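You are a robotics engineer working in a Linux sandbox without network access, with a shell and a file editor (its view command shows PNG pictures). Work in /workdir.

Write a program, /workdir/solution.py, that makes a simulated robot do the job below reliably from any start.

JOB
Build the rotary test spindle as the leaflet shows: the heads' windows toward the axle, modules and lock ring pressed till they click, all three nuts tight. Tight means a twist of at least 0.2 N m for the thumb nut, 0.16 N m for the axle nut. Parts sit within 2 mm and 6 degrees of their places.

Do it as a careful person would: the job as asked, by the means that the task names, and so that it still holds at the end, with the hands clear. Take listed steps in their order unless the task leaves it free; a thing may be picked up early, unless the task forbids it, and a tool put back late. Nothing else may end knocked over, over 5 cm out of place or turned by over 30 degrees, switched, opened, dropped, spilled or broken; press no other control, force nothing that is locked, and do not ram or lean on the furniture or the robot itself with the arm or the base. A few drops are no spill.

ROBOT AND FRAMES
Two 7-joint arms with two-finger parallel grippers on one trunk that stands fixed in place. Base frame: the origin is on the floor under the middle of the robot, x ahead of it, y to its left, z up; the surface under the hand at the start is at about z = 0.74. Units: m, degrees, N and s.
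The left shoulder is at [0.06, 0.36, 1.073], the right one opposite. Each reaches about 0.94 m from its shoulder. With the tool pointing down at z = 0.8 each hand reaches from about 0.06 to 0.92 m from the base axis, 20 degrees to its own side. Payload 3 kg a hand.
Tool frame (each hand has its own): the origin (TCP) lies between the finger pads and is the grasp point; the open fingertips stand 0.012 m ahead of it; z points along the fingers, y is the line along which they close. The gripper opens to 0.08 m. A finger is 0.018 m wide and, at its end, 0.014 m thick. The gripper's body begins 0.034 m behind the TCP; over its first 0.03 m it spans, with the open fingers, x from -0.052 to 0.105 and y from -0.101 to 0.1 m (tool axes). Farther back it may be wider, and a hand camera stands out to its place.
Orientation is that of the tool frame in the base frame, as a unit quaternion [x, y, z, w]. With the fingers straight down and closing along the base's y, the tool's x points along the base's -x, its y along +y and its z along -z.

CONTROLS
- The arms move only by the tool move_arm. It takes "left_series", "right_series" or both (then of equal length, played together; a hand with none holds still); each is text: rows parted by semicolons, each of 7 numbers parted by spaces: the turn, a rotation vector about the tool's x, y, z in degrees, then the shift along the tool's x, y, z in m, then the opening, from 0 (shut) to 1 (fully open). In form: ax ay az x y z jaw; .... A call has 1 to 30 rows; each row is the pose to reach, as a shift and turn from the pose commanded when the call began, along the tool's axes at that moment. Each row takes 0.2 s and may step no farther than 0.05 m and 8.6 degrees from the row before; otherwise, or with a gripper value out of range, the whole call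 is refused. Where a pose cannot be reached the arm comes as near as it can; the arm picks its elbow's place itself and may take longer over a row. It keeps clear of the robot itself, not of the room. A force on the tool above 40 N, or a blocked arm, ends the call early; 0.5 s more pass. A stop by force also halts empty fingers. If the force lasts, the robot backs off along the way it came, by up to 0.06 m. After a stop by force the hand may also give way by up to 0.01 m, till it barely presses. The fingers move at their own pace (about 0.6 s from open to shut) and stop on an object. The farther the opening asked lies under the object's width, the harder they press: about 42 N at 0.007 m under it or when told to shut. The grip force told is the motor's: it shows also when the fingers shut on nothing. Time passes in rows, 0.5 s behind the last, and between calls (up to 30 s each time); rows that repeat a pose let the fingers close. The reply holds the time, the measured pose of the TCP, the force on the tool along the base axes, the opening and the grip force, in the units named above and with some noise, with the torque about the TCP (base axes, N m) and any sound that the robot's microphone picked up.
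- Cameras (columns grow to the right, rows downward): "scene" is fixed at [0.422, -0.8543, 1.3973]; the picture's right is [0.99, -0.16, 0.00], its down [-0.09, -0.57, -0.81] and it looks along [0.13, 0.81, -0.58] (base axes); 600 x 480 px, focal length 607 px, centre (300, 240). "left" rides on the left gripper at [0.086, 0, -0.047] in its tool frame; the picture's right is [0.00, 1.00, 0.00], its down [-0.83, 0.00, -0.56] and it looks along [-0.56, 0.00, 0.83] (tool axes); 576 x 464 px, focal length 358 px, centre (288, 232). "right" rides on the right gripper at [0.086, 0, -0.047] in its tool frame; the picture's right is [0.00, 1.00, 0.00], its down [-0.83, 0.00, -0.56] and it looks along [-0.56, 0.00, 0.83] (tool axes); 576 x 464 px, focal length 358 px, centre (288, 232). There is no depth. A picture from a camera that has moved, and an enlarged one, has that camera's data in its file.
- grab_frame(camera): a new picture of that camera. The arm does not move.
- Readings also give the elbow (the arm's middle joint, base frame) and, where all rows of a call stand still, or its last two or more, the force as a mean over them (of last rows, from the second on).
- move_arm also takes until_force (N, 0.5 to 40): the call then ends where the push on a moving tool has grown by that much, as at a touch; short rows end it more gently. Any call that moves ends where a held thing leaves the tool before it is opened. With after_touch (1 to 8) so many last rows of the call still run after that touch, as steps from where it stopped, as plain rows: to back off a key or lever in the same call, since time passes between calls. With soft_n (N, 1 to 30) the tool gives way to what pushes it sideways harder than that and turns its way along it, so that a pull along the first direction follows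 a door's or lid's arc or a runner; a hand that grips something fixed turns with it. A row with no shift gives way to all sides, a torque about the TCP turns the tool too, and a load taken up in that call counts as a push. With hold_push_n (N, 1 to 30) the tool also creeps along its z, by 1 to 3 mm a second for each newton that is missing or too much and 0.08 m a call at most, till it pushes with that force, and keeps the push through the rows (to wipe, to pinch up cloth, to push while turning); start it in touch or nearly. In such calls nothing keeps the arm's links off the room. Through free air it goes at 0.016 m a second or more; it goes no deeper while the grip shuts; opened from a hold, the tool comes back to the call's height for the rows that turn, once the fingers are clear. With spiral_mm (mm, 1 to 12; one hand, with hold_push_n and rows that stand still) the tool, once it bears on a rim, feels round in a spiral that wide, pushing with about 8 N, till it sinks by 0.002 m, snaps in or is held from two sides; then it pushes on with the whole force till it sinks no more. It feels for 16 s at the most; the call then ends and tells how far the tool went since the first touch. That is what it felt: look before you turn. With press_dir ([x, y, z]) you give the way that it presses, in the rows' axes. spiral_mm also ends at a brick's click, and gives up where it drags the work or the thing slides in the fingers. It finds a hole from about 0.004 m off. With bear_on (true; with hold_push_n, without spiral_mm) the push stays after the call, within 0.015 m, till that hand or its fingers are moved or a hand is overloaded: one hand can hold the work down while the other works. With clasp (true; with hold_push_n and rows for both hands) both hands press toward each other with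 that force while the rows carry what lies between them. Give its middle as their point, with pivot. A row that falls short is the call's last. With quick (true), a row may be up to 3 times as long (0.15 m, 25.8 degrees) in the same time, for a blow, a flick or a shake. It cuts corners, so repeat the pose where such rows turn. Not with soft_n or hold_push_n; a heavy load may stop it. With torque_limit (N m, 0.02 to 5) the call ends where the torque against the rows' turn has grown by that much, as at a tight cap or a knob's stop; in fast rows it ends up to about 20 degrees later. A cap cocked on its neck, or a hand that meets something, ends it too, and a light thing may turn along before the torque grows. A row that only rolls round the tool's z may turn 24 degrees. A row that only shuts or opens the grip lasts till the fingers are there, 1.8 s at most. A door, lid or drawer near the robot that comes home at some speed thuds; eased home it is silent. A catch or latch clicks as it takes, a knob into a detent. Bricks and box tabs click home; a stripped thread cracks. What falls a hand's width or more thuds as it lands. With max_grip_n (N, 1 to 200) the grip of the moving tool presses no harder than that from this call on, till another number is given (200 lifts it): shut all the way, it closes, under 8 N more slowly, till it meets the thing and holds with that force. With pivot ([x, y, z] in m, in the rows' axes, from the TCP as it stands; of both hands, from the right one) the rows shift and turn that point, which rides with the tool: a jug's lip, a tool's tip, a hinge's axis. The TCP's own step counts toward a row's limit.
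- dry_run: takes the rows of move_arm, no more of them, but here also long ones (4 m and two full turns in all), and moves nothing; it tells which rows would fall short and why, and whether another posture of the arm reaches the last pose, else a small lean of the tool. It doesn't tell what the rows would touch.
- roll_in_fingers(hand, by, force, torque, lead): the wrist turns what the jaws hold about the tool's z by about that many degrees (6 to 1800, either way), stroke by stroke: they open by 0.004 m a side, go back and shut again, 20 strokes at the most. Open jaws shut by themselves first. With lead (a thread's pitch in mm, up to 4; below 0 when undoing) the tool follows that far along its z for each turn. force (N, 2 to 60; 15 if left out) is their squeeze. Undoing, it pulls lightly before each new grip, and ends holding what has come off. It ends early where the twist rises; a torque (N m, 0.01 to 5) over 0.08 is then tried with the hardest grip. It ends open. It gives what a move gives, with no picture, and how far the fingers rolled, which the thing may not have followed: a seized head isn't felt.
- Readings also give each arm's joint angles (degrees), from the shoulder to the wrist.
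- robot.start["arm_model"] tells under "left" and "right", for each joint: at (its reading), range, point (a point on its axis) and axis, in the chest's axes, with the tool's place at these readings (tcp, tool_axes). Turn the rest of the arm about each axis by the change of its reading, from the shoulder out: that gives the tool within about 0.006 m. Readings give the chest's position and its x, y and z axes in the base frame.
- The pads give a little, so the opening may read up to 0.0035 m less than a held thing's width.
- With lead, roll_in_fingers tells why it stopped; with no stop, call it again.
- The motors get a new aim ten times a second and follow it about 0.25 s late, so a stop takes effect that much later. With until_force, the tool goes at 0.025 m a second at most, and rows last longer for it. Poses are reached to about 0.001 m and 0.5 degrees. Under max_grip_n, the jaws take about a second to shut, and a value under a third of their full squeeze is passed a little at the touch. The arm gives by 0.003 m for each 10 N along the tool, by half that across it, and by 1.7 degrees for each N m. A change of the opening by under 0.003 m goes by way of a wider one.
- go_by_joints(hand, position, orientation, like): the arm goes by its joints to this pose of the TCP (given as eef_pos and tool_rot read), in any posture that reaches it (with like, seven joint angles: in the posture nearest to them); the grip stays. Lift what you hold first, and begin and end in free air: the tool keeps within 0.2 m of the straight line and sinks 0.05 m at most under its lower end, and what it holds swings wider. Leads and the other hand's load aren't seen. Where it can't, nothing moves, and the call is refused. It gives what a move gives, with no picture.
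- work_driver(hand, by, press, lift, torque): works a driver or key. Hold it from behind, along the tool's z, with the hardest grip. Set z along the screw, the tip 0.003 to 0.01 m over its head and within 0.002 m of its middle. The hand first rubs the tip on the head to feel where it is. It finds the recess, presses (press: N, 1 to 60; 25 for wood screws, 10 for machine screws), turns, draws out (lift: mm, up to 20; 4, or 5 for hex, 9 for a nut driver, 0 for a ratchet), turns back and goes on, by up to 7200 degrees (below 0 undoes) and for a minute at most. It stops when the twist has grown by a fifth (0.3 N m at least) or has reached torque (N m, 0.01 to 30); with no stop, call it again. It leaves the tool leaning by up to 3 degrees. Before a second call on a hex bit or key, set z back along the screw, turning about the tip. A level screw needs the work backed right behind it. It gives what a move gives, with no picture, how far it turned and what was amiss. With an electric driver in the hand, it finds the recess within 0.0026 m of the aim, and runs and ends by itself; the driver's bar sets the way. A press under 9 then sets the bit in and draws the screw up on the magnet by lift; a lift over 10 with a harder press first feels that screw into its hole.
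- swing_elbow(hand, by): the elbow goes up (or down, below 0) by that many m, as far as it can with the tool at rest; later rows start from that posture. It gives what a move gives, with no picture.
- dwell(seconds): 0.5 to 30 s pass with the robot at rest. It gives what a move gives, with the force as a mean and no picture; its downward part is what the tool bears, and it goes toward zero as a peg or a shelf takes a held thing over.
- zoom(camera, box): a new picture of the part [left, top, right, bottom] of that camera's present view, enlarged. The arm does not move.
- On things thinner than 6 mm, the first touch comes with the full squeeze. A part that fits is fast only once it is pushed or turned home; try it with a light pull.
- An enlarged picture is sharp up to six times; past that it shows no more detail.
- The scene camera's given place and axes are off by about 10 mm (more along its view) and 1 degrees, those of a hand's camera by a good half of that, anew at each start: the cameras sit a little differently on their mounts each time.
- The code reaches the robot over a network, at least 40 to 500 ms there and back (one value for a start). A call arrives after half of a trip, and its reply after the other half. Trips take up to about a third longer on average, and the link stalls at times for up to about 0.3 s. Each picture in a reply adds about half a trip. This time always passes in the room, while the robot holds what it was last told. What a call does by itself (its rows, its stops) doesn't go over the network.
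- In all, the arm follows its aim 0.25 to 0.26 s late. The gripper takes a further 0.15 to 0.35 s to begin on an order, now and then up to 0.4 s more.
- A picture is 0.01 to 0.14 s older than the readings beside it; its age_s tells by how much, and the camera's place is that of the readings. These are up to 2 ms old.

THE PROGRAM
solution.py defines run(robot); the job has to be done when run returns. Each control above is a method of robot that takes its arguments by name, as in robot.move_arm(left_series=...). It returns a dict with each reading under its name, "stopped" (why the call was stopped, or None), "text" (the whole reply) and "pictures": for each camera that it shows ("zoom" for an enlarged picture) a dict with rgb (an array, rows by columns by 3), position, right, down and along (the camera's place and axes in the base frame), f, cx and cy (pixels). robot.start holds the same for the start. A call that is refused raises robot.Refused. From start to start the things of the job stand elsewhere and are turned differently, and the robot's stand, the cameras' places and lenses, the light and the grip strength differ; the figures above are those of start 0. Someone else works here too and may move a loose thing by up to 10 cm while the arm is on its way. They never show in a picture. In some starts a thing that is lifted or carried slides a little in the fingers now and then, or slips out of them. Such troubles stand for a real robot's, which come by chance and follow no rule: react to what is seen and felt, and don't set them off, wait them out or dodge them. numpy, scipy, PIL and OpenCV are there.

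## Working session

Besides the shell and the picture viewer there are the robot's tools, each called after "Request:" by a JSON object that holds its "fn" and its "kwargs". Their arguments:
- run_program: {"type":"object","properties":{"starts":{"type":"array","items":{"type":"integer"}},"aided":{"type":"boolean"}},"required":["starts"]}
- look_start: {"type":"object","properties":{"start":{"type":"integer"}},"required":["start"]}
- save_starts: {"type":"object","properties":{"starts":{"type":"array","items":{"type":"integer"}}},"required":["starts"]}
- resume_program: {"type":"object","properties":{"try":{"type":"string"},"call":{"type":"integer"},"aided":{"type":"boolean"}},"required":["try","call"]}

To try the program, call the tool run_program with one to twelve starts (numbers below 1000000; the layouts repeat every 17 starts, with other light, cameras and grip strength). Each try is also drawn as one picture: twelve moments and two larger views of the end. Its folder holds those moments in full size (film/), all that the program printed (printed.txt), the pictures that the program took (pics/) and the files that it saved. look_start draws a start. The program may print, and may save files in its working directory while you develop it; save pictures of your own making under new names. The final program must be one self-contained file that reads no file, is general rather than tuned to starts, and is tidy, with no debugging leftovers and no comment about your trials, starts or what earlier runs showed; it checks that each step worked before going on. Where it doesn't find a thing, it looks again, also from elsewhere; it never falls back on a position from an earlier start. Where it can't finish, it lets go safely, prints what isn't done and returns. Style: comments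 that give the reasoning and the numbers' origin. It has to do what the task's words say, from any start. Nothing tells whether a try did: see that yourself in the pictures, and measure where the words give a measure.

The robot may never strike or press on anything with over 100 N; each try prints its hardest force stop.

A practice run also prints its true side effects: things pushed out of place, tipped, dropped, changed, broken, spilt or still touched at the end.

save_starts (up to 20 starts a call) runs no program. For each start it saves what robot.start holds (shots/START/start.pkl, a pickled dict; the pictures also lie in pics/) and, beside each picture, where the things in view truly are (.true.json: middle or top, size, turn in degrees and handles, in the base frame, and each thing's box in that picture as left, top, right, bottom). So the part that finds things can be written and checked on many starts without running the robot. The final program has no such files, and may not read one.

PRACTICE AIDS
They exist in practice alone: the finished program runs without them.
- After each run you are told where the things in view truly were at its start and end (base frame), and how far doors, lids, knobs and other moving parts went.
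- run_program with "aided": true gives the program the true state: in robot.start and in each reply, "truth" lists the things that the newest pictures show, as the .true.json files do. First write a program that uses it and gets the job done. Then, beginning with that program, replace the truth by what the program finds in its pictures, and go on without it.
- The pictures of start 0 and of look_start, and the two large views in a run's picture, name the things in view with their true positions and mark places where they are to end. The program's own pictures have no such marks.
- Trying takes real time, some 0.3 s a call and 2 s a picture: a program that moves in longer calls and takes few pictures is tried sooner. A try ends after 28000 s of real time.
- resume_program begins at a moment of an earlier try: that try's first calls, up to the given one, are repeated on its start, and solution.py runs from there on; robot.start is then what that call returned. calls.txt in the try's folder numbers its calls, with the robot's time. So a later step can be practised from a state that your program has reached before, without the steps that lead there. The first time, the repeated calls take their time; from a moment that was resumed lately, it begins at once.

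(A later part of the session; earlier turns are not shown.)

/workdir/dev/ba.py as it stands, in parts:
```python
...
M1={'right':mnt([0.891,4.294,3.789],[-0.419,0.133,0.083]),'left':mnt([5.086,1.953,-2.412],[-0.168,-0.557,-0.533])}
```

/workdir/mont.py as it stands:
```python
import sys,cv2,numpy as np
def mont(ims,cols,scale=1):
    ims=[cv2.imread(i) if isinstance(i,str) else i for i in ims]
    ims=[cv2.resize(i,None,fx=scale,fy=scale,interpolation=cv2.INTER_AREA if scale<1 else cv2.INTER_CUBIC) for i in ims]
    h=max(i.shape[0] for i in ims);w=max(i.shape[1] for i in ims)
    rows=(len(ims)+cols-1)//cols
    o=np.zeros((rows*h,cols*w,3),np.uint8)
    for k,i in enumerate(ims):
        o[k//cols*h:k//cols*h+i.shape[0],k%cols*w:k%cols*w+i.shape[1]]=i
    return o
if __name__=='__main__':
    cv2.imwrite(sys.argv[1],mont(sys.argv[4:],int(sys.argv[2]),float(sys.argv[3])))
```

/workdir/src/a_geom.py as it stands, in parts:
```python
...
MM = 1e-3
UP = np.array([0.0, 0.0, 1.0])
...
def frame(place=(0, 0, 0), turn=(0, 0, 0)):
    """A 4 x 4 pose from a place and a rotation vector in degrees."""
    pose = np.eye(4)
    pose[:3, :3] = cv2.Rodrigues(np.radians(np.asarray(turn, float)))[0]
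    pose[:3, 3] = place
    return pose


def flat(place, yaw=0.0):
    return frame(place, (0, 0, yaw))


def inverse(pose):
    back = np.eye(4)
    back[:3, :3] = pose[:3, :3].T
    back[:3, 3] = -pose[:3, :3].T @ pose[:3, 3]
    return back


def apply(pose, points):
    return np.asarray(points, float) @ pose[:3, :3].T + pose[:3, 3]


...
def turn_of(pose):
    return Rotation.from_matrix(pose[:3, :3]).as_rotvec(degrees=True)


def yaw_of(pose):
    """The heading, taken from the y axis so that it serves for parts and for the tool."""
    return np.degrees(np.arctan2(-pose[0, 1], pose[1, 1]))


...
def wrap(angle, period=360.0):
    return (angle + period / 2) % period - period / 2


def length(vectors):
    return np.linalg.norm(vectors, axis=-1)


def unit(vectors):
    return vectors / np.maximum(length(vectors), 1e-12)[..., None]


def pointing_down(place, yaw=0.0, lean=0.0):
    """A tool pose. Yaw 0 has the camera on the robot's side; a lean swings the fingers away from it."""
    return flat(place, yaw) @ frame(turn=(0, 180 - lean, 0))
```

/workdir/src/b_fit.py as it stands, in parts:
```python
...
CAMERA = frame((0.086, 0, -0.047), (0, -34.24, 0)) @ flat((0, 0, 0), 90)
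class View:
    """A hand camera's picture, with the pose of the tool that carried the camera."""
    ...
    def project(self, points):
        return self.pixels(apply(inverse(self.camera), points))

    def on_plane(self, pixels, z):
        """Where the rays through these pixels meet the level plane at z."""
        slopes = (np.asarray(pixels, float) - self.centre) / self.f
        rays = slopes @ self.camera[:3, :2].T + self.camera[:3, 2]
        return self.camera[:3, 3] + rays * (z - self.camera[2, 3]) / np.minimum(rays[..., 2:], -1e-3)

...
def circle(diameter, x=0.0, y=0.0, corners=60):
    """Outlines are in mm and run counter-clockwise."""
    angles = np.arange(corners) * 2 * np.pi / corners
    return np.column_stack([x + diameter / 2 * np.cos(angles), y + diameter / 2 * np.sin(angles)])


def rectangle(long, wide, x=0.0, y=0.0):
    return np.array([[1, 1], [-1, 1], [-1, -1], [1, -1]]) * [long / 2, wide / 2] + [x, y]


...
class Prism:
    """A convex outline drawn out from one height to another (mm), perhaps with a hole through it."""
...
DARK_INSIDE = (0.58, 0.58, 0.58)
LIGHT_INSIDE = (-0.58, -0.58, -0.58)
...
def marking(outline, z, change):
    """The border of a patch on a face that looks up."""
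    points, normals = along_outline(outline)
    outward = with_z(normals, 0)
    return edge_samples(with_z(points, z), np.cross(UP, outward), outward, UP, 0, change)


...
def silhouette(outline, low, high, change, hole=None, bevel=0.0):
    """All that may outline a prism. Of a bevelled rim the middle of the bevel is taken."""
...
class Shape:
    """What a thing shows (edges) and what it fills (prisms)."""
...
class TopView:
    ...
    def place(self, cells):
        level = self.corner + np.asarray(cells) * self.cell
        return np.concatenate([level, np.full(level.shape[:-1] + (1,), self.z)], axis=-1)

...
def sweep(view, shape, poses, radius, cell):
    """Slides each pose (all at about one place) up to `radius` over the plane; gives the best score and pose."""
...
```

View /workdir/v/a.jpg

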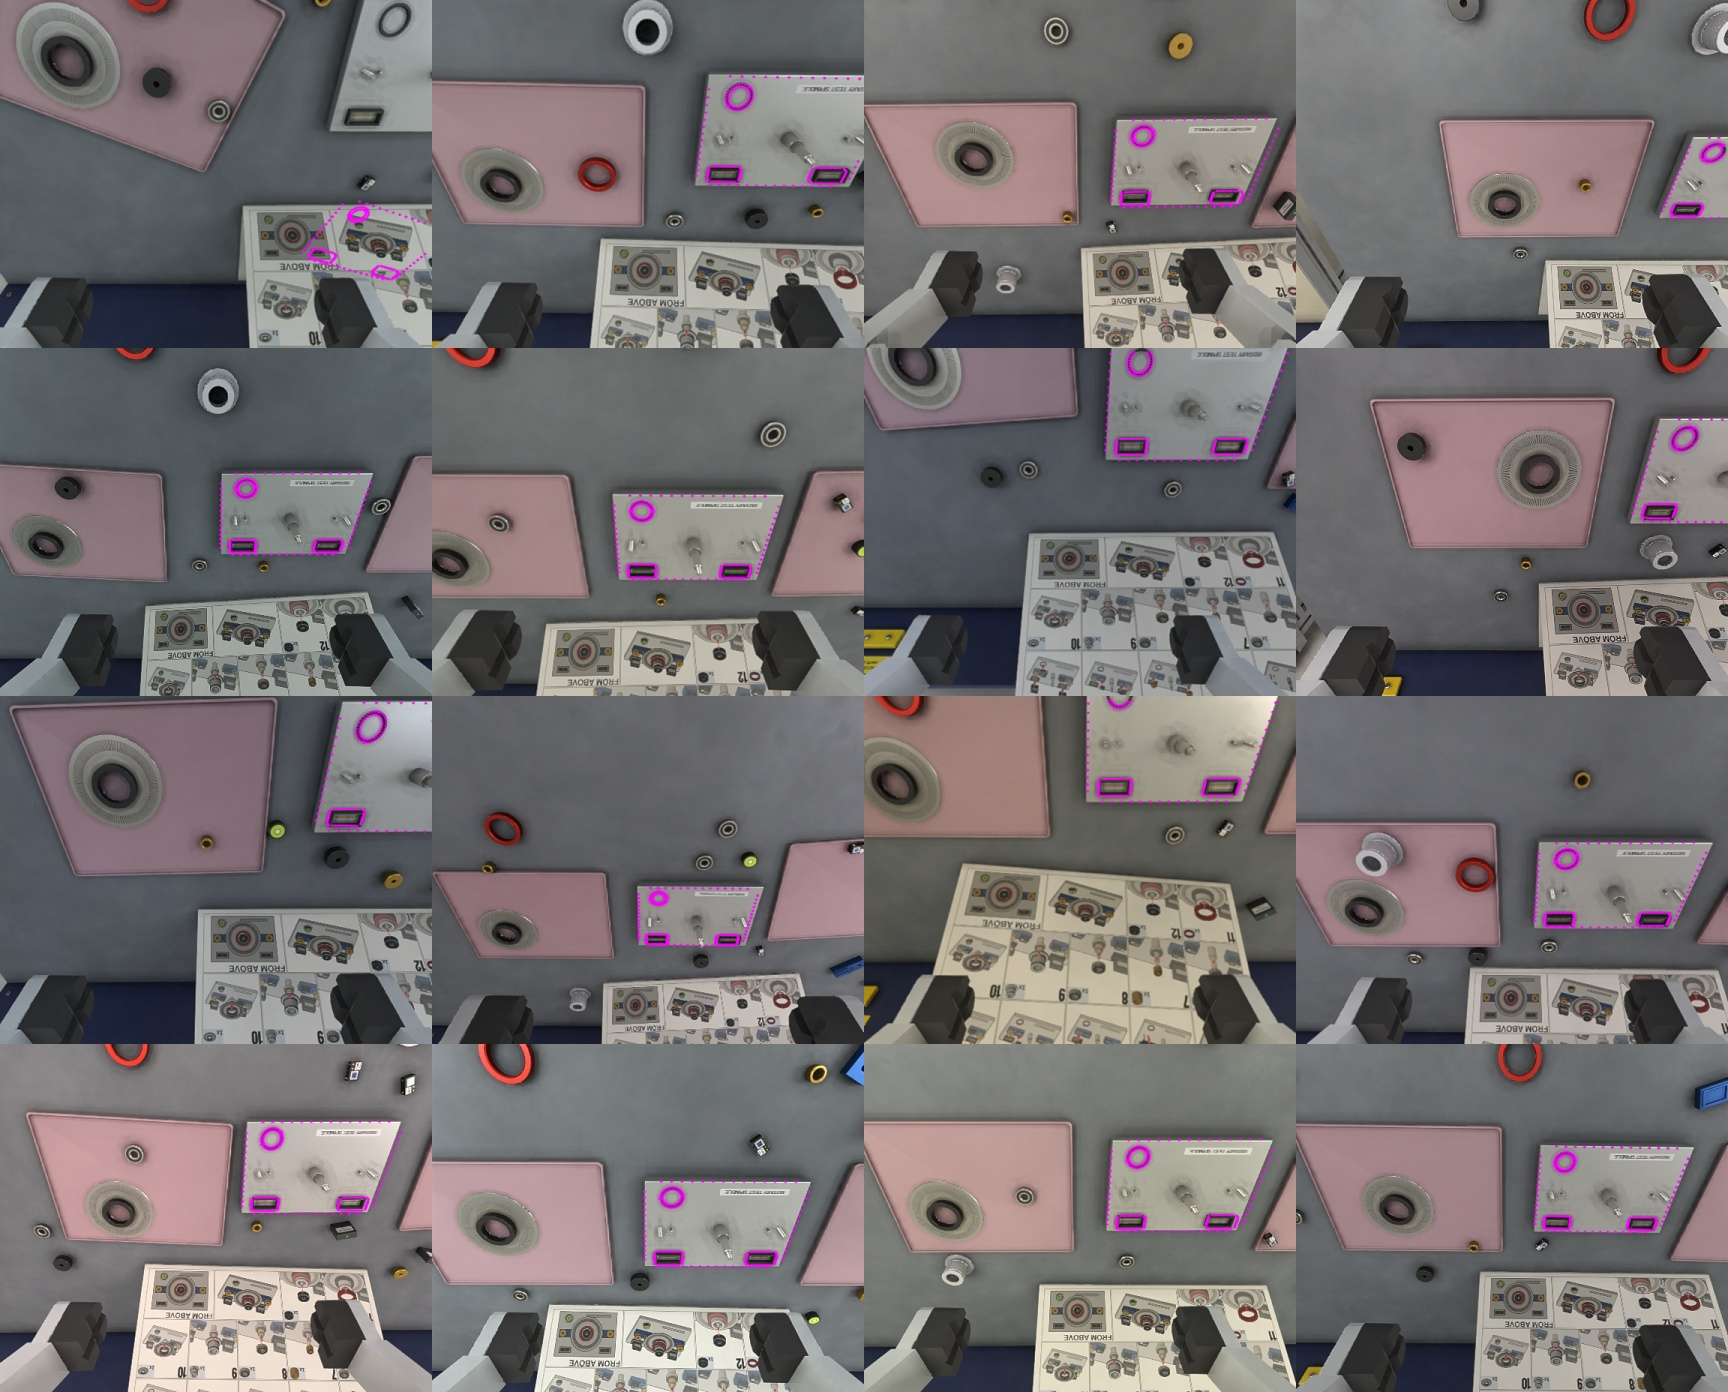

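```bash
cd /workdir; cat > src/d_arm.py <<'E'


# ------------------------------------------------------------------------- one arm

OPEN = 0.08
TIPS = 0.012        # the fingertips stand this far ahead of the TCP
TOOL_DOWN = frame(turn=(0, 180, 0))


class Trouble(Exception):
    """A step did not work out; it may be tried again."""


def tool_angles(pose):
    """A tool pose as a heading and, after it, a lean (a level rotation vector), both in degrees."""
    axis = np.cross(-UP, pose[:3, 2])
    lean = unit(axis) * np.degrees(np.arctan2(length(axis), -pose[2, 2]))
    return yaw_of(frame(turn=-lean) @ pose), lean


class Arm:
    STEP, TURN = 0.045, 8.0     # a row may go 0.05 m and 8.6 degrees

    def __init__(self, robot, side):
        self.robot, self.side = robot, side
        self.sign = 1 if side == "left" else -1
        self.shoulder = np.add(robot.start["chest position"], robot.start["arm_model"][side]["point"][0])
        self.mount = CAMERA
        self.offsets = []       # from the TCP's reading to where the camera's data put it
        self.opening = OPEN
        self.read(robot.start)

    def read(self, reply):
        self.reply = reply
        self.reading = np.array(reply[self.side + "_eef_pos"])
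        self.pose = frame(self.reading + (np.median(self.offsets, axis=0) if self.offsets else 0))
        self.pose[:3, :3] = Rotation.from_quat(reply[self.side + "_tool_rot"]).as_matrix()
        self.force = np.array(reply[self.side + "_force"])
        self.torque = np.array(reply[self.side + "_ft_torque"])
        self.width = reply[self.side + "_gripper_width"]
        return reply

    def look(self):
        view = View(self.robot.grab_frame(camera=self.side)["pictures"][self.side], self.mount)
        self.offsets.append(view.tool[:3, 3] - self.reading)
        view.hiding = [(finger, view.tool) for finger in finger_prisms(self.width)]
        return view

    def bearing(self, place):
        return np.degrees(np.arctan2(place[1] - self.shoulder[1], place[0] - self.shoulder[0]))

    def wrist_turn(self, pose):
        """How far the last joint is from the middle of its range, which is 164 degrees either way."""
        wrist = apply(pose, (0, 0, -0.207))
        return wrap(tool_angles(pose)[0] - self.bearing(wrist) + 45 * self.sign)

    def stretch(self, pose):
        """From shoulder to wrist, which lies 0.207 m behind the TCP and 0.088 m beside the tool's axis."""
        to_axis = apply(pose, (0, 0, -0.207)) - self.shoulder
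        along = to_axis @ pose[:3, 2]
        return np.hypot(along, length(to_axis - along * pose[:3, 2]) - 0.088)

    def reaches(self, pose):
        """Whether the pose leaves some room: fully stretched, the arm measures 0.719 m."""
        return 0.2 < self.stretch(pose) < 0.705 and abs(self.wrist_turn(pose)) < 155

    def between(self, start, goal, step=STEP):
        """Poses, a row apart, on the straight way; the heading goes round the way that the wrist allows."""
        (yaw, lean), (goal_yaw, goal_lean) = tool_angles(start), tool_angles(goal)
        by_wrist = self.wrist_turn(goal) - self.wrist_turn(start)
        turn = wrap(goal_yaw - yaw)
        if abs(turn) > 12:
            turn = by_wrist + wrap(turn - by_wrist)
        shift = goal[:3, 3] - start[:3, 3]
        count = int(np.ceil(max(length(shift) / step, (abs(turn) + length(goal_lean - lean)) / self.TURN, 1)))
        return [frame(start[:3, 3] + share * shift, lean + share * (goal_lean - lean))
                @ pointing_down((0, 0, 0), yaw + share * turn) for share in np.arange(1, count + 1) / count]

    def send(self, poses, **options):
        """One call that takes the tool through these poses, counted from where it is now."""
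        steps = [inverse(self.pose) @ pose for pose in poses]
        rows = [np.r_[turn_of(step), step[:3, 3], self.opening / OPEN] for step in steps]
        series = "; ".join(" ".join(f"{number:.5f}" for number in row) for row in rows)
        return self.read(self.robot.move_arm(**{self.side + "_series": series}, **options))

    def move(self, *goals, step=STEP, **options):
        """Goes through free air by way of the goals."""
        poses = [self.pose]
        for goal in goals:
            poses += self.between(poses[-1], goal, step)
        for first in range(1, len(poses), 30):
            if self.send(poses[first:first + 30], **options)["stopped"]:
                raise Trouble(f"the {self.side} arm was stopped: {self.reply['stopped']}")
        if length(self.pose[:3, 3] - goals[-1][:3, 3]) > 0.012:
            raise Trouble(f"the {self.side} arm fell short of its goal")


def finger_prisms(opening):
    """Both fingers in the tool frame: the pad with its backing, then the shank that slants outward."""
    half = opening / MM / 2
    return [prism for side in (1, -1) for prism in (
        Prism(rectangle(18, 14.5, 0, side * (half + 7.25)), -6.5, 12),
        Prism(rectangle(20, 11, 0, side * (half + 14)), -14, -6.5),
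        Prism(rectangle(21, 15.5, 0, side * (half + 18.5)), -35, -14))]
E
cat > dev/collect.py <<'E'

import pickle
def run(robot):
    arms=[Arm(robot,s) for s in('left','right')];D=[]
    def shot(a,tag):
        p=robot.grab_frame(camera=a.side)['pictures'][a.side];D.append(dict(p,side=a.side,tag=tag,w=a.width,p=a.reading))
        return View(p,CAMERA)
    park=lambda a:pointing_down((0.40,0.46*a.sign,1.03),0,-12)
    for a in arms: a.move(park(a))
    V=[]
    for a in arms:
        for x,y in((0.40,0.46),(0.66,0.44),(0.66,0.14),(0.40,0.15)):
            a.move(pointing_down((x,y*a.sign,1.03),0,-12));V.append(shot(a,'survey'))
        if a.sign<0:
            a.move(pointing_down((0.56,-0.04,1.05),0,-5));V.append(shot(a,'survey'))
        else: a.move(park(a))
    def solid(o,l,h,c,hole=None,b=0): return silhouette(o,l,h,c,hole,b),Prism(o,l,h,hole)
    sol=[solid(circle(28.8,-48,-66,30),0,2,DARK_INSIDE,circle(22.8,-48,-66,30))]+[solid(rectangle(18.8,38.8,50,y),0,7,DARK_INSIDE) for y in(66,-66)]
    S=Shape([s[0] for s in sol]+[marking(rectangle(139.4,199.4),0,LIGHT_INSIDE)]*2,[s[1] for s in sol])
    v=V[-1];sc,P=sweep(v,S,[flat(v.on_plane([288,170],0.756),y) for y in range(0,360,4)],0.36,4*MM)
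    for a in arms[::-1]:
        C=P[:3,3];b=a.bearing(C)
        for yaw,t in((-90,0),(-30,20),(30,-20),(90,0)):
            a.move(flat(C,b)@frame(turn=(t,0,0))@pointing_down((-0.03,0,0.15),yaw));shot(a,'cal')
        a.move(park(a))
    pickle.dump((D,P),open('D.pkl','wb'))
E
cat src/a_geom.py src/b_fit.py src/d_arm.py dev/collect.py dev/wrap.py > solution.py
```

```text
(no output)
```

Request:
{"fn": "run_program", "kwargs": {"starts": [0,1,2,3,4,5,6,7,11,12,13,14]}}

```text
start 0: the program ran to its end; ended at 60 s after 39 calls; force stops 0; side effects: none; picture: runs/008_start0/film.png
truly, at the start (base frame, m): head bracket middle [0.412, 0.232, 0.747], turned 21.0 degrees; read head middle [0.662, 0.191, 0.749], turned -97.0 degrees; ball bearing middle [0.516, -0.366, 0.744], turned -91.0 degrees; head bracket middle [0.681, 0.15, 0.751], turned 7.0 degrees; read head middle [0.794, -0.125, 0.745], turned 145.0 degrees; ball bearing middle [0.545, 0.033, 0.744], turned -45.0 degrees; bubble level middle [0.707, 0.206, 0.75], turned -179.0 degrees; bearing spacer middle [0.689, -0.244, 0.75], turned 21.0 degrees; spindle hub middle [0.617, -0.283, 0.761], turned -90.0 degrees; code disc middle [0.705, -0.36, 0.75], turned -90.0 degrees; thumb nut middle [0.792, 0.083, 0.747], turned 0.0 degrees; interface module middle [0.596, 0.253, 0.76], turned -63.0 degrees; thumb nut middle [0.837, 0.354, 0.747], turned 75.0 degrees; interface module middle [0.837, 0.279, 0.756], turned -4.0 degrees; lock ring middle [0.827, -0.29, 0.745], turned 12.0 degrees; axle nut middle [0.454, -0.226, 0.749], turned -35.0 degrees
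truly, at the end (base frame, m): read head middle [0.662, 0.191, 0.749], turned -97.0 degrees; ball bearing middle [0.516, -0.366, 0.744], turned -91.0 degrees; head bracket middle [0.681, 0.15, 0.751], turned 7.0 degrees; read head middle [0.794, -0.125, 0.745], turned 145.0 degrees; ball bearing middle [0.545, 0.033, 0.744], turned -45.0 degrees; bubble level middle [0.707, 0.206, 0.75], turned -179.0 degrees; bearing spacer middle [0.689, -0.244, 0.75], turned 21.0 degrees; spindle hub middle [0.617, -0.283, 0.761], turned -90.0 degrees; code disc middle [0.705, -0.36, 0.75], turned -90.0 degrees; thumb nut middle [0.792, 0.083, 0.747], turned 0.0 degrees; interface module middle [0.596, 0.253, 0.76], turned -63.0 degrees; thumb nut middle [0.837, 0.354, 0.747], turned 75.0 degrees; interface module middle [0.837, 0.279, 0.756], turned -4.0 degrees; lock ring middle [0.827, -0.29, 0.745], turned 12.0 degrees; axle nut middle [0.454, -0.226, 0.749], turned -35.0 degrees; kitting tray middle [0.675, -0.305, 0.744], turned -90.0 degrees

start 1: the program ran to its end; ended at 61 s after 39 calls; force stops 0; side effects: none; picture: runs/008_start1/film.png
truly, at the start (base frame, m): head bracket middle [0.463, 0.154, 0.747], turned 172.0 degrees; read head middle [0.458, 0.223, 0.745], turned 29.0 degrees; ball bearing middle [0.657, -0.205, 0.748], turned 83.0 degrees; head bracket middle [0.807, 0.361, 0.747], turned 155.0 degrees; read head middle [0.766, 0.008, 0.745], turned 159.0 degrees; ball bearing middle [0.455, -0.013, 0.744], turned 72.0 degrees; bubble level middle [0.566, 0.18, 0.75], turned -171.0 degrees; bearing spacer middle [0.543, -0.107, 0.746], turned -78.0 degrees; spindle hub middle [0.456, 0.065, 0.757], turned 135.0 degrees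; code disc middle [0.602, -0.366, 0.75], turned -114.0 degrees; thumb nut middle [0.59, 0.351, 0.751], turned 18.0 degrees; interface module middle [0.65, 0.242, 0.76], turned 16.0 degrees; thumb nut middle [0.752, 0.113, 0.747], turned -60.0 degrees; interface module middle [0.368, 0.111, 0.756], turned -159.0 degrees; lock ring middle [0.532, -0.273, 0.749], turned -155.0 degrees; axle nut middle [0.622, -0.272, 0.753], turned 138.0 degrees
truly, at the end (base frame, m): head bracket middle [0.463, 0.154, 0.747], turned 172.0 degrees; read head middle [0.458, 0.223, 0.745], turned 29.0 degrees; ball bearing middle [0.657, -0.205, 0.748], turned 83.0 degrees; head bracket middle [0.807, 0.361, 0.747], turned 155.0 degrees; read head middle [0.766, 0.008, 0.745], turned 159.0 degrees; ball bearing middle [0.455, -0.013, 0.744], turned 72.0 degrees; bubble level middle [0.566, 0.18, 0.75], turned -171.0 degrees; bearing spacer middle [0.543, -0.107, 0.746], turned -78.0 degrees; spindle hub middle [0.456, 0.065, 0.757], turned 135.0 degrees; code disc middle [0.602, -0.366, 0.75], turned -114.0 degrees; thumb nut middle [0.59, 0.351, 0.751], turned 18.0 degrees; interface module middle [0.65, 0.242, 0.76], turned 16.0 degrees; thumb nut middle [0.752, 0.113, 0.747], turned -60.0 degrees; interface module middle [0.368, 0.111, 0.756], turned -159.0 degrees; lock ring middle [0.532, -0.273, 0.749], turned -155.0 degrees; axle nut middle [0.622, -0.272, 0.753], turned 138.0 degrees

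start 2: the program ran to its end; ended at 57 s after 39 calls; force stops 0; side effects: none; picture: runs/008_start2/film.png
truly, at the start (base frame, m): head bracket middle [0.461, 0.267, 0.747], turned 114.0 degrees; read head middle [0.895, 0.379, 0.745], turned 70.0 degrees; ball bearing middle [0.802, -0.141, 0.744], turned 119.0 degrees; head bracket middle [0.723, 0.426, 0.747], turned 27.0 degrees; read head middle [0.51, 0.394, 0.745], turned 115.0 degrees; bubble level middle [0.68, 0.367, 0.75], turned -144.0 degrees; bearing spacer middle [0.78, 0.059, 0.746], turned -115.0 degrees; spindle hub middle [0.551, -0.182, 0.757], turned 155.0 degrees; code disc middle [0.736, -0.376, 0.75], turned -91.0 degrees; thumb nut middle [0.702, 0.278, 0.751], turned -121.0 degrees; interface module middle [0.628, 0.312, 0.76], turned 137.0 degrees; thumb nut middle [0.613, 0.15, 0.751], turned -90.0 degrees; interface module middle [0.728, 0.11, 0.756], turned 48.0 degrees; lock ring middle [0.718, -0.247, 0.749], turned -64.0 degrees; axle nut middle [0.791, -0.025, 0.749], turned -174.0 degrees; spindle base middle [0.66, -0.02, 0.778], turned -90.0 degrees
truly, at the end (base frame, m): head bracket middle [0.461, 0.267, 0.747], turned 114.0 degrees; read head middle [0.895, 0.379, 0.745], turned 70.0 degrees; head bracket middle [0.723, 0.426, 0.747], turned 27.0 degrees; read head middle [0.51, 0.394, 0.745], turned 115.0 degrees; ball bearing middle [0.462, -0.36, 0.744], turned -50.0 degrees; bubble level middle [0.68, 0.367, 0.75], turned -144.0 degrees; bearing spacer middle [0.78, 0.059, 0.746], turned -115.0 degrees; spindle hub middle [0.551, -0.182, 0.757], turned 155.0 degrees; code disc middle [0.736, -0.376, 0.75], turned -91.0 degrees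; thumb nut middle [0.702, 0.278, 0.751], turned -121.0 degrees; interface module middle [0.628, 0.312, 0.76], turned 137.0 degrees; thumb nut middle [0.613, 0.15, 0.751], turned -90.0 degrees; interface module middle [0.728, 0.11, 0.756], turned 48.0 degrees; lock ring middle [0.718, -0.247, 0.749], turned -64.0 degrees; axle nut middle [0.791, -0.025, 0.749], turned -174.0 degrees; kitting tray middle [0.675, 0.265, 0.744], turned -90.0 degrees

start 3: the program ran to its end; ended at 59 s after 39 calls; force stops 0; side effects: none; picture: runs/008_start3/film.png
truly, at the start (base frame, m): head bracket middle [0.434, 0.433, 0.747], turned 91.0 degrees; read head middle [0.615, 0.382, 0.749], turned 149.0 degrees; ball bearing middle [0.446, -0.203, 0.744], turned -179.0 degrees; head bracket middle [0.418, 0.203, 0.747], turned -91.0 degrees; read head middle [0.788, -0.064, 0.745], turned -156.0 degrees; ball bearing middle [0.492, -0.14, 0.744], turned -44.0 degrees; bubble level middle [0.494, 0.158, 0.746], turned -133.0 degrees; bearing spacer middle [0.758, -0.138, 0.75], turned -143.0 degrees; spindle hub middle [0.915, -0.258, 0.757], turned 110.0 degrees; code disc middle [0.648, -0.263, 0.75], turned 108.0 degrees; thumb nut middle [0.507, -0.006, 0.747], turned 8.0 degrees; interface module middle [0.731, 0.2, 0.76], turned 169.0 degrees; thumb nut middle [0.665, 0.307, 0.751], turned 63.0 degrees; interface module middle [0.802, 0.492, 0.756], turned 167.0 degrees; lock ring middle [0.43, -0.293, 0.745], turned -147.0 degrees; axle nut middle [0.442, -0.021, 0.749], turned 170.0 degrees
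truly, at the end (base frame, m): read head middle [0.615, 0.382, 0.749], turned 149.0 degrees; ball bearing middle [0.446, -0.203, 0.744], turned -179.0 degrees; head bracket middle [0.418, 0.203, 0.747], turned -91.0 degrees; read head middle [0.788, -0.064, 0.745], turned -156.0 degrees; ball bearing middle [0.492, -0.14, 0.744], turned -44.0 degrees; bubble level middle [0.494, 0.158, 0.746], turned -133.0 degrees; bearing spacer middle [0.758, -0.138, 0.75], turned -143.0 degrees; spindle hub middle [0.915, -0.258, 0.757], turned 110.0 degrees; code disc middle [0.648, -0.263, 0.75], turned 108.0 degrees; thumb nut middle [0.507, -0.006, 0.747], turned 8.0 degrees; interface module middle [0.731, 0.2, 0.76], turned 169.0 degrees; thumb nut middle [0.665, 0.307, 0.751], turned 63.0 degrees; interface module middle [0.802, 0.492, 0.756], turned 167.0 degrees; lock ring middle [0.43, -0.293, 0.745], turned -147.0 degrees; axle nut middle [0.442, -0.021, 0.749], turned 170.0 degrees; kitting tray middle [0.681, 0.303, 0.744], turned -88.0 degrees

start 4: the program ran to its end; ended at 61 s after 39 calls; force stops 0; side effects: none; picture: runs/008_start4/film.png
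truly, at the start (base frame, m): head bracket middle [0.454, -0.011, 0.747], turned -156.0 degrees; read head middle [0.684, 0.145, 0.749], turned 144.0 degrees; ball bearing middle [0.5, -0.141, 0.744], turned 112.0 degrees; head bracket middle [0.44, 0.133, 0.747], turned -97.0 degrees; read head middle [0.816, 0.04, 0.745], turned 94.0 degrees; ball bearing middle [0.825, -0.434, 0.744], turned -5.0 degrees; bubble level middle [0.51, -0.081, 0.746], turned -27.0 degrees; bearing spacer middle [0.67, -0.343, 0.75], turned -174.0 degrees; spindle hub middle [0.471, -0.235, 0.757], turned 23.0 degrees; code disc middle [0.705, -0.46, 0.75], turned -90.0 degrees; thumb nut middle [0.882, 0.272, 0.747], turned 106.0 degrees; interface module middle [0.685, 0.246, 0.76], turned -151.0 degrees; thumb nut middle [0.539, -0.015, 0.747], turned -118.0 degrees; interface module middle [0.817, 0.214, 0.756], turned 152.0 degrees; lock ring middle [0.456, -0.351, 0.745], turned -64.0 degrees; axle nut middle [0.447, -0.494, 0.749], turned -76.0 degrees
truly, at the end (base frame, m): head bracket middle [0.454, -0.011, 0.747], turned -156.0 degrees; read head middle [0.684, 0.145, 0.749], turned 144.0 degrees; ball bearing middle [0.5, -0.141, 0.744], turned 112.0 degrees; head bracket middle [0.44, 0.133, 0.747], turned -97.0 degrees; read head middle [0.816, 0.04, 0.745], turned 94.0 degrees; ball bearing middle [0.825, -0.434, 0.744], turned -5.0 degrees; bubble level middle [0.51, -0.081, 0.746], turned -27.0 degrees; bearing spacer middle [0.67, -0.343, 0.75], turned -174.0 degrees; spindle hub middle [0.471, -0.235, 0.757], turned 23.0 degrees; code disc middle [0.705, -0.46, 0.75], turned -90.0 degrees; thumb nut middle [0.882, 0.272, 0.747], turned 106.0 degrees; interface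 module middle [0.685, 0.246, 0.76], turned -151.0 degrees; thumb nut middle [0.539, -0.015, 0.747], turned -118.0 degrees; interface module middle [0.817, 0.214, 0.756], turned 152.0 degrees; lock ring middle [0.456, -0.351, 0.745], turned -64.0 degrees; axle nut middle [0.447, -0.494, 0.749], turned -76.0 degrees

start 5: the program ran to its end; ended at 57 s after 39 calls; force stops 0; side effects: none; picture: runs/008_start5/film.png
truly, at the start (base frame, m): head bracket middle [0.82, 0.43, 0.747], turned 143.0 degrees; read head middle [0.58, 0.464, 0.745], turned -129.0 degrees; ball bearing middle [0.714, -0.106, 0.744], turned 86.0 degrees; head bracket middle [0.658, 0.349, 0.751], turned -58.0 degrees; read head middle [0.802, 0.362, 0.745], turned 35.0 degrees; ball bearing middle [0.597, 0.164, 0.744], turned 45.0 degrees; bubble level middle [0.376, 0.249, 0.746], turned 73.0 degrees; bearing spacer middle [0.715, 0.004, 0.746], turned -24.0 degrees; spindle hub middle [0.444, -0.074, 0.757], turned 96.0 degrees; code disc middle [0.666, -0.349, 0.75], turned -94.0 degrees; thumb nut middle [0.892, 0.26, 0.747], turned 33.0 degrees; interface module middle [0.811, 0.291, 0.756], turned -134.0 degrees; thumb nut middle [0.511, 0.431, 0.749], turned 35.0 degrees; interface module middle [0.566, 0.307, 0.76], turned -119.0 degrees; lock ring middle [0.387, -0.161, 0.745], turned -154.0 degrees; axle nut middle [0.561, -0.279, 0.753], turned 175.0 degrees
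truly, at the end (base frame, m): head bracket middle [0.82, 0.43, 0.747], turned 143.0 degrees; read head middle [0.58, 0.464, 0.745], turned -129.0 degrees; ball bearing middle [0.714, -0.106, 0.744], turned 86.0 degrees; head bracket middle [0.658, 0.349, 0.751], turned -58.0 degrees; read head middle [0.802, 0.362, 0.745], turned 35.0 degrees; ball bearing middle [0.597, 0.164, 0.744], turned 45.0 degrees; bubble level middle [0.376, 0.249, 0.746], turned 73.0 degrees; bearing spacer middle [0.715, 0.004, 0.746], turned -24.0 degrees; spindle hub middle [0.444, -0.074, 0.757], turned 96.0 degrees; code disc middle [0.666, -0.349, 0.75], turned -94.0 degrees; thumb nut middle [0.892, 0.26, 0.747], turned 33.0 degrees; interface module middle [0.811, 0.291, 0.756], turned -134.0 degrees; thumb nut middle [0.511, 0.431, 0.749], turned 35.0 degrees; interface module middle [0.566, 0.307, 0.76], turned -119.0 degrees; lock ring middle [0.387, -0.161, 0.745], turned -154.0 degrees; axle nut middle [0.561, -0.279, 0.753], turned 175.0 degrees

start 6: the program ran to its end; ended at 59 s after 39 calls; force stops 0; side effects: none; picture: runs/008_start6/film.png
truly, at the start (base frame, m): head bracket middle [0.557, 0.078, 0.751], turned -25.0 degrees; read head middle [0.763, 0.125, 0.745], turned -107.0 degrees; ball bearing middle [0.473, -0.097, 0.744], turned -69.0 degrees; head bracket middle [0.576, 0.266, 0.747], turned 54.0 degrees; read head middle [0.555, 0.009, 0.749], turned -136.0 degrees; ball bearing middle [0.586, -0.418, 0.748], turned -164.0 degrees; bubble level middle [0.624, 0.063, 0.75], turned 114.0 degrees; bearing spacer middle [0.734, -0.207, 0.746], turned 124.0 degrees; spindle hub middle [0.374, -0.193, 0.757], turned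 92.0 degrees; code disc middle [0.655, -0.51, 0.75], turned -90.0 degrees; thumb nut middle [0.669, 0.16, 0.751], turned 15.0 degrees; interface module middle [0.444, 0.073, 0.756], turned -42.0 degrees; thumb nut middle [0.396, 0.098, 0.747], turned 59.0 degrees; interface module middle [0.549, 0.329, 0.756], turned -67.0 degrees; lock ring middle [0.389, -0.386, 0.745], turned 37.0 degrees; axle nut middle [0.806, -0.484, 0.749], turned -7.0 degrees
truly, at the end (base frame, m): head bracket middle [0.557, 0.078, 0.751], turned -25.0 degrees; read head middle [0.763, 0.125, 0.745], turned -107.0 degrees; ball bearing middle [0.473, -0.097, 0.744], turned -69.0 degrees; head bracket middle [0.576, 0.266, 0.747], turned 54.0 degrees; read head middle [0.555, 0.009, 0.749], turned -136.0 degrees; ball bearing middle [0.586, -0.418, 0.748], turned -164.0 degrees; bubble level middle [0.624, 0.063, 0.75], turned 114.0 degrees; bearing spacer middle [0.734, -0.207, 0.746], turned 124.0 degrees; spindle hub middle [0.374, -0.193, 0.757], turned 92.0 degrees; code disc middle [0.655, -0.51, 0.75], turned -90.0 degrees; thumb nut middle [0.669, 0.16, 0.751], turned 15.0 degrees; interface module middle [0.444, 0.073, 0.756], turned -42.0 degrees; thumb nut middle [0.396, 0.098, 0.747], turned 59.0 degrees; interface module middle [0.549, 0.329, 0.756], turned -67.0 degrees; lock ring middle [0.389, -0.386, 0.745], turned 37.0 degrees; axle nut middle [0.806, -0.484, 0.749], turned -7.0 degrees

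start 7: the program ran to its end; ended at 58 s after 39 calls; force stops 0; side effects: none; picture: runs/008_start7/film.png
truly, at the start (base frame, m): head bracket middle [0.759, 0.208, 0.747], turned 76.0 degrees; read head middle [0.713, 0.156, 0.749], turned -155.0 degrees; ball bearing middle [0.732, -0.012, 0.744], turned -94.0 degrees; head bracket middle [0.685, 0.47, 0.747], turned -109.0 degrees; read head middle [0.459, 0.318, 0.745], turned -90.0 degrees; ball bearing middle [0.699, -0.231, 0.744], turned -6.0 degrees; bubble level middle [0.473, 0.166, 0.746], turned 130.0 degrees; bearing spacer middle [0.536, -0.154, 0.746], turned 146.0 degrees; spindle hub middle [0.456, -0.093, 0.757], turned -78.0 degrees; code disc middle [0.562, -0.352, 0.75], turned -86.0 degrees; thumb nut middle [0.55, 0.19, 0.751], turned -69.0 degrees; interface module middle [0.796, 0.366, 0.756], turned -22.0 degrees; thumb nut middle [0.4, 0.293, 0.747], turned -63.0 degrees; interface module middle [0.697, 0.373, 0.76], turned -177.0 degrees; lock ring middle [0.501, -0.463, 0.745], turned -165.0 degrees; axle nut middle [0.708, -0.286, 0.749], turned 83.0 degrees
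truly, at the end (base frame, m): head bracket middle [0.759, 0.208, 0.747], turned 76.0 degrees; read head middle [0.713, 0.156, 0.749], turned -155.0 degrees; ball bearing middle [0.732, -0.012, 0.744], turned -94.0 degrees; head bracket middle [0.685, 0.47, 0.747], turned -109.0 degrees; read head middle [0.459, 0.318, 0.745], turned -90.0 degrees; ball bearing middle [0.699, -0.231, 0.744], turned -6.0 degrees; bubble level middle [0.473, 0.166, 0.746], turned 130.0 degrees; bearing spacer middle [0.536, -0.154, 0.746], turned 146.0 degrees; spindle hub middle [0.456, -0.093, 0.757], turned -78.0 degrees; code disc middle [0.562, -0.352, 0.75], turned -86.0 degrees; thumb nut middle [0.55, 0.19, 0.751], turned -69.0 degrees; interface module middle [0.796, 0.366, 0.756], turned -22.0 degrees; thumb nut middle [0.4, 0.293, 0.747], turned -63.0 degrees; interface module middle [0.697, 0.373, 0.76], turned -177.0 degrees; lock ring middle [0.501, -0.463, 0.745], turned -165.0 degrees; axle nut middle [0.708, -0.286, 0.749], turned 83.0 degrees

start 11: the program ran to its end; ended at 64 s after 39 calls; force stops 0; side effects: none; picture: runs/008_start11/film.png
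truly, at the start (base frame, m): head bracket middle [0.827, 0.202, 0.747], turned 108.0 degrees; read head middle [0.709, 0.146, 0.749], turned -110.0 degrees; ball bearing middle [0.732, -0.094, 0.744], turned -58.0 degrees; head bracket middle [0.6, 0.264, 0.751], turned -151.0 degrees; read head middle [0.722, -0.024, 0.745], turned -22.0 degrees; ball bearing middle [0.439, -0.052, 0.744], turned -61.0 degrees; bubble level middle [0.47, 0.169, 0.746], turned -158.0 degrees; bearing spacer middle [0.546, -0.518, 0.75], turned 127.0 degrees; spindle hub middle [0.35, -0.348, 0.757], turned -98.0 degrees; code disc middle [0.658, -0.46, 0.75], turned -90.0 degrees; thumb nut middle [0.715, 0.099, 0.751], turned 63.0 degrees; interface module middle [0.635, 0.177, 0.76], turned -1.0 degrees; thumb nut middle [0.656, 0.079, 0.751], turned 144.0 degrees; interface module middle [0.863, 0.071, 0.756], turned 127.0 degrees; lock ring middle [0.559, -0.419, 0.749], turned -81.0 degrees; axle nut middle [0.447, -0.185, 0.749], turned -138.0 degrees
truly, at the end (base frame, m): head bracket middle [0.827, 0.202, 0.747], turned 108.0 degrees; read head middle [0.709, 0.146, 0.749], turned -110.0 degrees; ball bearing middle [0.732, -0.094, 0.744], turned -58.0 degrees; head bracket middle [0.6, 0.264, 0.751], turned -151.0 degrees; read head middle [0.722, -0.024, 0.745], turned -22.0 degrees; ball bearing middle [0.439, -0.052, 0.744], turned -61.0 degrees; bubble level middle [0.47, 0.169, 0.746], turned -158.0 degrees; bearing spacer middle [0.546, -0.518, 0.75], turned 127.0 degrees; spindle hub middle [0.35, -0.348, 0.757], turned -98.0 degrees; code disc middle [0.658, -0.46, 0.75], turned -90.0 degrees; thumb nut middle [0.715, 0.099, 0.751], turned 63.0 degrees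; interface module middle [0.635, 0.177, 0.76], turned -1.0 degrees; thumb nut middle [0.656, 0.079, 0.751], turned 144.0 degrees; interface module middle [0.863, 0.071, 0.756], turned 127.0 degrees; lock ring middle [0.559, -0.419, 0.749], turned -81.0 degrees; axle nut middle [0.447, -0.185, 0.749], turned -138.0 degrees

start 12: the program ran to its end; ended at 75 s after 39 calls; force stops 0; side effects: none; picture: runs/008_start12/film.png
truly, at the start (base frame, m): head bracket middle [0.611, 0.221, 0.751], turned 51.0 degrees; read head middle [0.858, 0.19, 0.745], turned -143.0 degrees; ball bearing middle [0.782, -0.193, 0.744], turned -175.0 degrees; head bracket middle [0.73, 0.237, 0.751], turned 12.0 degrees; read head middle [0.581, 0.059, 0.749], turned 73.0 degrees; ball bearing middle [0.813, -0.413, 0.744], turned 48.0 degrees; bubble level middle [0.751, 0.29, 0.75], turned 75.0 degrees; bearing spacer middle [0.521, -0.179, 0.746], turned -143.0 degrees; spindle hub middle [0.606, -0.409, 0.761], turned -24.0 degrees; code disc middle [0.705, -0.46, 0.75], turned -90.0 degrees; thumb nut middle [0.625, 0.086, 0.751], turned 78.0 degrees; interface module middle [0.792, 0.119, 0.756], turned -125.0 degrees; thumb nut middle [0.679, 0.071, 0.751], turned 149.0 degrees; interface module middle [0.404, 0.184, 0.756], turned 6.0 degrees; lock ring middle [0.641, -0.299, 0.749], turned -9.0 degrees; axle nut middle [0.798, -0.306, 0.749], turned -89.0 degrees
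truly, at the end (base frame, m): head bracket middle [0.611, 0.221, 0.751], turned 51.0 degrees; read head middle [0.858, 0.19, 0.745], turned -143.0 degrees; ball bearing middle [0.782, -0.193, 0.744], turned -175.0 degrees; head bracket middle [0.73, 0.237, 0.751], turned 12.0 degrees; read head middle [0.581, 0.059, 0.749], turned 73.0 degrees; ball bearing middle [0.813, -0.413, 0.744], turned 48.0 degrees; bubble level middle [0.751, 0.29, 0.75], turned 75.0 degrees; bearing spacer middle [0.521, -0.179, 0.746], turned -143.0 degrees; spindle hub middle [0.606, -0.409, 0.761], turned -24.0 degrees; code disc middle [0.705, -0.46, 0.75], turned -90.0 degrees; thumb nut middle [0.625, 0.086, 0.751], turned 78.0 degrees; interface module middle [0.792, 0.119, 0.756], turned -125.0 degrees; thumb nut middle [0.679, 0.071, 0.751], turned 149.0 degrees; interface module middle [0.404, 0.184, 0.756], turned 6.0 degrees; lock ring middle [0.641, -0.299, 0.749], turned -9.0 degrees; axle nut middle [0.798, -0.306, 0.749], turned -89.0 degrees

start 13: the program ran to its end; ended at 63 s after 39 calls; force stops 0; side effects: none; picture: runs/008_start13/film.png
truly, at the start (base frame, m): head bracket middle [0.696, 0.225, 0.751], turned -64.0 degrees; read head middle [0.548, -0.022, 0.745], turned 22.0 degrees; ball bearing middle [0.772, -0.554, 0.744], turned 17.0 degrees; head bracket middle [0.591, 0.083, 0.751], turned 100.0 degrees; read head middle [0.534, -0.094, 0.745], turned -177.0 degrees; ball bearing middle [0.635, -0.374, 0.748], turned -26.0 degrees; bubble level middle [0.613, 0.143, 0.75], turned -166.0 degrees; bearing spacer middle [0.763, -0.192, 0.746], turned -69.0 degrees; spindle hub middle [0.485, -0.036, 0.757], turned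 -41.0 degrees; code disc middle [0.733, -0.415, 0.75], turned -81.0 degrees; thumb nut middle [0.755, 0.328, 0.748], turned 158.0 degrees; interface module middle [0.823, 0.121, 0.756], turned -105.0 degrees; thumb nut middle [0.872, 0.089, 0.747], turned 87.0 degrees; interface module middle [0.765, -0.049, 0.756], turned 103.0 degrees; lock ring middle [0.504, -0.361, 0.745], turned 6.0 degrees; axle nut middle [0.84, -0.538, 0.749], turned -161.0 degrees
truly, at the end (base frame, m): head bracket middle [0.696, 0.225, 0.751], turned -64.0 degrees; read head middle [0.548, -0.022, 0.745], turned 22.0 degrees; ball bearing middle [0.772, -0.554, 0.744], turned 17.0 degrees; head bracket middle [0.591, 0.083, 0.751], turned 100.0 degrees; read head middle [0.534, -0.094, 0.745], turned -177.0 degrees; ball bearing middle [0.635, -0.374, 0.748], turned -26.0 degrees; bubble level middle [0.613, 0.143, 0.75], turned -166.0 degrees; bearing spacer middle [0.763, -0.192, 0.746], turned -69.0 degrees; spindle hub middle [0.485, -0.036, 0.757], turned -41.0 degrees; code disc middle [0.733, -0.415, 0.75], turned -81.0 degrees; interface module middle [0.823, 0.121, 0.756], turned -105.0 degrees; thumb nut middle [0.872, 0.089, 0.747], turned 87.0 degrees; interface module middle [0.765, -0.049, 0.756], turned 103.0 degrees; lock ring middle [0.504, -0.361, 0.745], turned 6.0 degrees; axle nut middle [0.84, -0.538, 0.749], turned -161.0 degrees; kitting tray middle [0.692, -0.377, 0.744], turned -93.0 degrees

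start 14: the program ran to its end; ended at 60 s after 39 calls; force stops 0; side effects: none; picture: runs/008_start14/film.png
truly, at the start (base frame, m): head bracket middle [0.403, 0.051, 0.747], turned -26.0 degrees; read head middle [0.499, -0.038, 0.745], turned 41.0 degrees; ball bearing middle [0.349, -0.243, 0.744], turned 49.0 degrees; head bracket middle [0.571, 0.386, 0.747], turned -79.0 degrees; read head middle [0.548, 0.319, 0.749], turned 118.0 degrees; ball bearing middle [0.758, -0.379, 0.744], turned -104.0 degrees; bubble level middle [0.816, 0.133, 0.746], turned 122.0 degrees; bearing spacer middle [0.426, -0.001, 0.746], turned 124.0 degrees; spindle hub middle [0.653, -0.528, 0.757], turned 24.0 degrees; code disc middle [0.616, -0.372, 0.75], turned -22.0 degrees; thumb nut middle [0.462, 0.292, 0.747], turned -1.0 degrees; interface module middle [0.576, 0.209, 0.76], turned -72.0 degrees; thumb nut middle [0.752, 0.199, 0.747], turned 27.0 degrees; interface module middle [0.475, 0.101, 0.756], turned -21.0 degrees; lock ring middle [0.413, -0.301, 0.745], turned -166.0 degrees; axle nut middle [0.718, -0.178, 0.749], turned 148.0 degrees
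truly, at the end (base frame, m): head bracket middle [0.403, 0.051, 0.747], turned -26.0 degrees; read head middle [0.499, -0.038, 0.745], turned 41.0 degrees; ball bearing middle [0.349, -0.243, 0.744], turned 49.0 degrees; head bracket middle [0.571, 0.386, 0.747], turned -79.0 degrees; read head middle [0.548, 0.319, 0.749], turned 118.0 degrees; ball bearing middle [0.758, -0.379, 0.744], turned -104.0 degrees; bubble level middle [0.816, 0.133, 0.746], turned 122.0 degrees; bearing spacer middle [0.426, -0.001, 0.746], turned 124.0 degrees; spindle hub middle [0.653, -0.528, 0.757], turned 24.0 degrees; code disc middle [0.616, -0.372, 0.75], turned -22.0 degrees; thumb nut middle [0.462, 0.292, 0.747], turned -1.0 degrees; interface module middle [0.576, 0.209, 0.76], turned -72.0 degrees; thumb nut middle [0.752, 0.199, 0.747], turned 27.0 degrees; interface module middle [0.475, 0.101, 0.756], turned -21.0 degrees; lock ring middle [0.413, -0.301, 0.745], turned -166.0 degrees; axle nut middle [0.718, -0.178, 0.749], turned 148.0 degrees
```

```bash
cd /workdir; tail -qn1 runs/008*/log.txt | tr '\n' ' '; grep -h "STOP\|reach" runs/008*/log.txt | cut -c1-400 | head
```

```text
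   # real time 75 cpu 1    # real time 78 cpu 1    # real time 80 cpu 1    # real time 93 cpu 1    # real time 81 cpu 1    # real time 79 cpu 1    # real time 77 cpu 1    # real time 89 cpu 1    # real time 79 cpu 1    # real time 74 cpu 1    # real time 88 cpu 1    # real time 79 cpu 1 
```

```bash
cd /workdir; cat > dev/t9.py <<'E'
exec(open('/workdir/dev/ba.py').read())
D=pickle.load(open('runs/005_start1/D.pkl','rb'))
V=[View(d,M1[d['side']]) for d in D if d['tag']=='leaflet']
print(V[0].on_plane([[150,245],[452,243]],0.742),V[1].on_plane([[212,358],[361,193],[487,254]],0.742))
def tri(a,b):
    f=lambda p:np.r_[V[0].project(p)-a,V[1].project(p)-b];return least_squares(f,[0.8,0,0.8]).x
print(tri([150,245],[212,358]),tri([452,243],[361,193]),tri([422,278],[355,262]),tri([403,303],[354,304]),tri([345,376],[365,338]),tri([211,379],[272,377]))
print(V[0].on_plane([[20,339],[560,343]],0.74))
D,P=pickle.load(open('runs/008_start13/D.pkl','rb'))
cv2.imwrite('v/a.jpg',mont([d['rgb'][...,::-1] for d in D[:12]],4,0.7))
E
python3 dev/t9.py; grep -v grab runs/008_start12/log.txt | sed 's/.*-> //; s/F=.*q=/q=/' | cut -c1-150
```

```text
[[ 0.811 -0.168  0.742]
 [ 0.806  0.257  0.742]] [[ 0.814 -0.172  0.742]
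 [ 0.809  0.253  0.742]
 [ 0.997  0.256  0.742]]
[ 0.812 -0.168  0.743] [0.806 0.255 0.745] [0.83  0.206 0.79 ] [0.847 0.176 0.818] [0.936 0.107 0.823] [ 0.925 -0.081  0.827]
[[ 1.019 -0.443  0.74 ]
 [ 1.021  0.499  0.74 ]]
t=2.2 p=[401.3,458.6,1030.4] yaw=-0.1 z=[-11.7,-0.2] q=[-7,-25,-8,148,-6,68,-11]  
t=4.5 p=[401.3,-459.6,1029.2] yaw=0.2 z=[-11.6,0.1] q=[-4,-25,-10,148,-7,68,-10]  
t=5.7 p=[399.2,460.3,1030.4] yaw=-0.0 z=[-12.0,0.3] q=[-7,-25,-8,148,-7,68,-10]  
t=8.5 p=[660.2,441.8,1027.4] yaw=-0.1 z=[-12.2,-0.1] q=[-3,20,-5,97,0,76,-8]  
t=11.6 p=[661.3,139.6,1030.6] yaw=0.1 z=[-12.0,0.2] q=[15,25,5,88,2,79,20]  
t=15.2 p=[401.1,148.9,1029.0] yaw=0.2 z=[-12.0,-0.1] q=[19,-17,10,141,10,66,24]  
t=18.3 p=[398.2,458.8,1028.1] yaw=0.1 z=[-11.6,-0.2] q=[-1,-26,-13,149,-9,68,-8]  
t=19.5 p=[399.9,-460.0,1029.7] yaw=-0.3 z=[-12.3,-0.1] q=[-5,-24,-10,148,-7,69,-9]  
t=22.4 p=[659.5,-441.4,1034.3] yaw=0.1 z=[-12.2,-0.0] q=[-1,19,-7,96,1,77,-8]  
t=26.2 p=[659.7,-138.1,1027.7] yaw=0.1 z=[-11.6,0.2] q=[16,25,4,89,3,78,19]  
t=29.1 p=[400.0,-150.0,1030.0] yaw=-0.1 z=[-11.6,0.0] q=[20,-17,8,142,9,66,24]  
t=32.5 p=[557.4,-40.0,1049.8] yaw=0.2 z=[-5.2,-0.4] q=[22,11,11,106,0,67,32]  
t=36.6 p=[640.1,-123.7,905.6] yaw=-68.0 z=[-0.2,0.1] q=[23,25,-1,110,1,45,90]  
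t=40.3 p=[657.8,-172.6,895.7] yaw=-9.1 z=[-7.3,18.1] q=[-2,29,16,107,16,49,10]  
t=44.6 p=[620.5,-77.6,897.1] yaw=53.5 z=[7.2,-18.2] q=[22,28,10,106,-31,54,-1]  
t=48.5 p=[637.2,-123.0,906.1] yaw=112.2 z=[0.3,-0.2] q=[-2,27,27,110,-17,46,-79]  
t=53.5 p=[401.4,-462.3,1029.9] yaw=-0.1 z=[-11.8,0.4] q=[-26,-24,10,148,1,68,-18]  
t=58.8 p=[641.9,-92.6,907.4] yaw=-128.0 z=[0.1,0.2] q=[32,44,9,77,-7,59,-87]  
t=62.6 p=[610.4,-135.5,897.3] yaw=-69.8 z=[12.1,15.5] q=[53,48,-9,73,-14,63,-15]  
t=66.9 p=[673.5,-53.7,897.0] yaw=-6.2 z=[-12.1,-15.6] q=[32,48,-3,73,25,65,10]  
t=70.8 p=[643.4,-94.8,905.3] yaw=52.1 z=[0.1,0.1] q=[53,46,-21,76,17,60,82]  
t=75.2 p=[399.6,461.0,1029.7] yaw=-0.3 z=[-11.8,-0.2] q=[30,-33,-43,147,-24,73,5]  
   # real time 93 cpu 1
```

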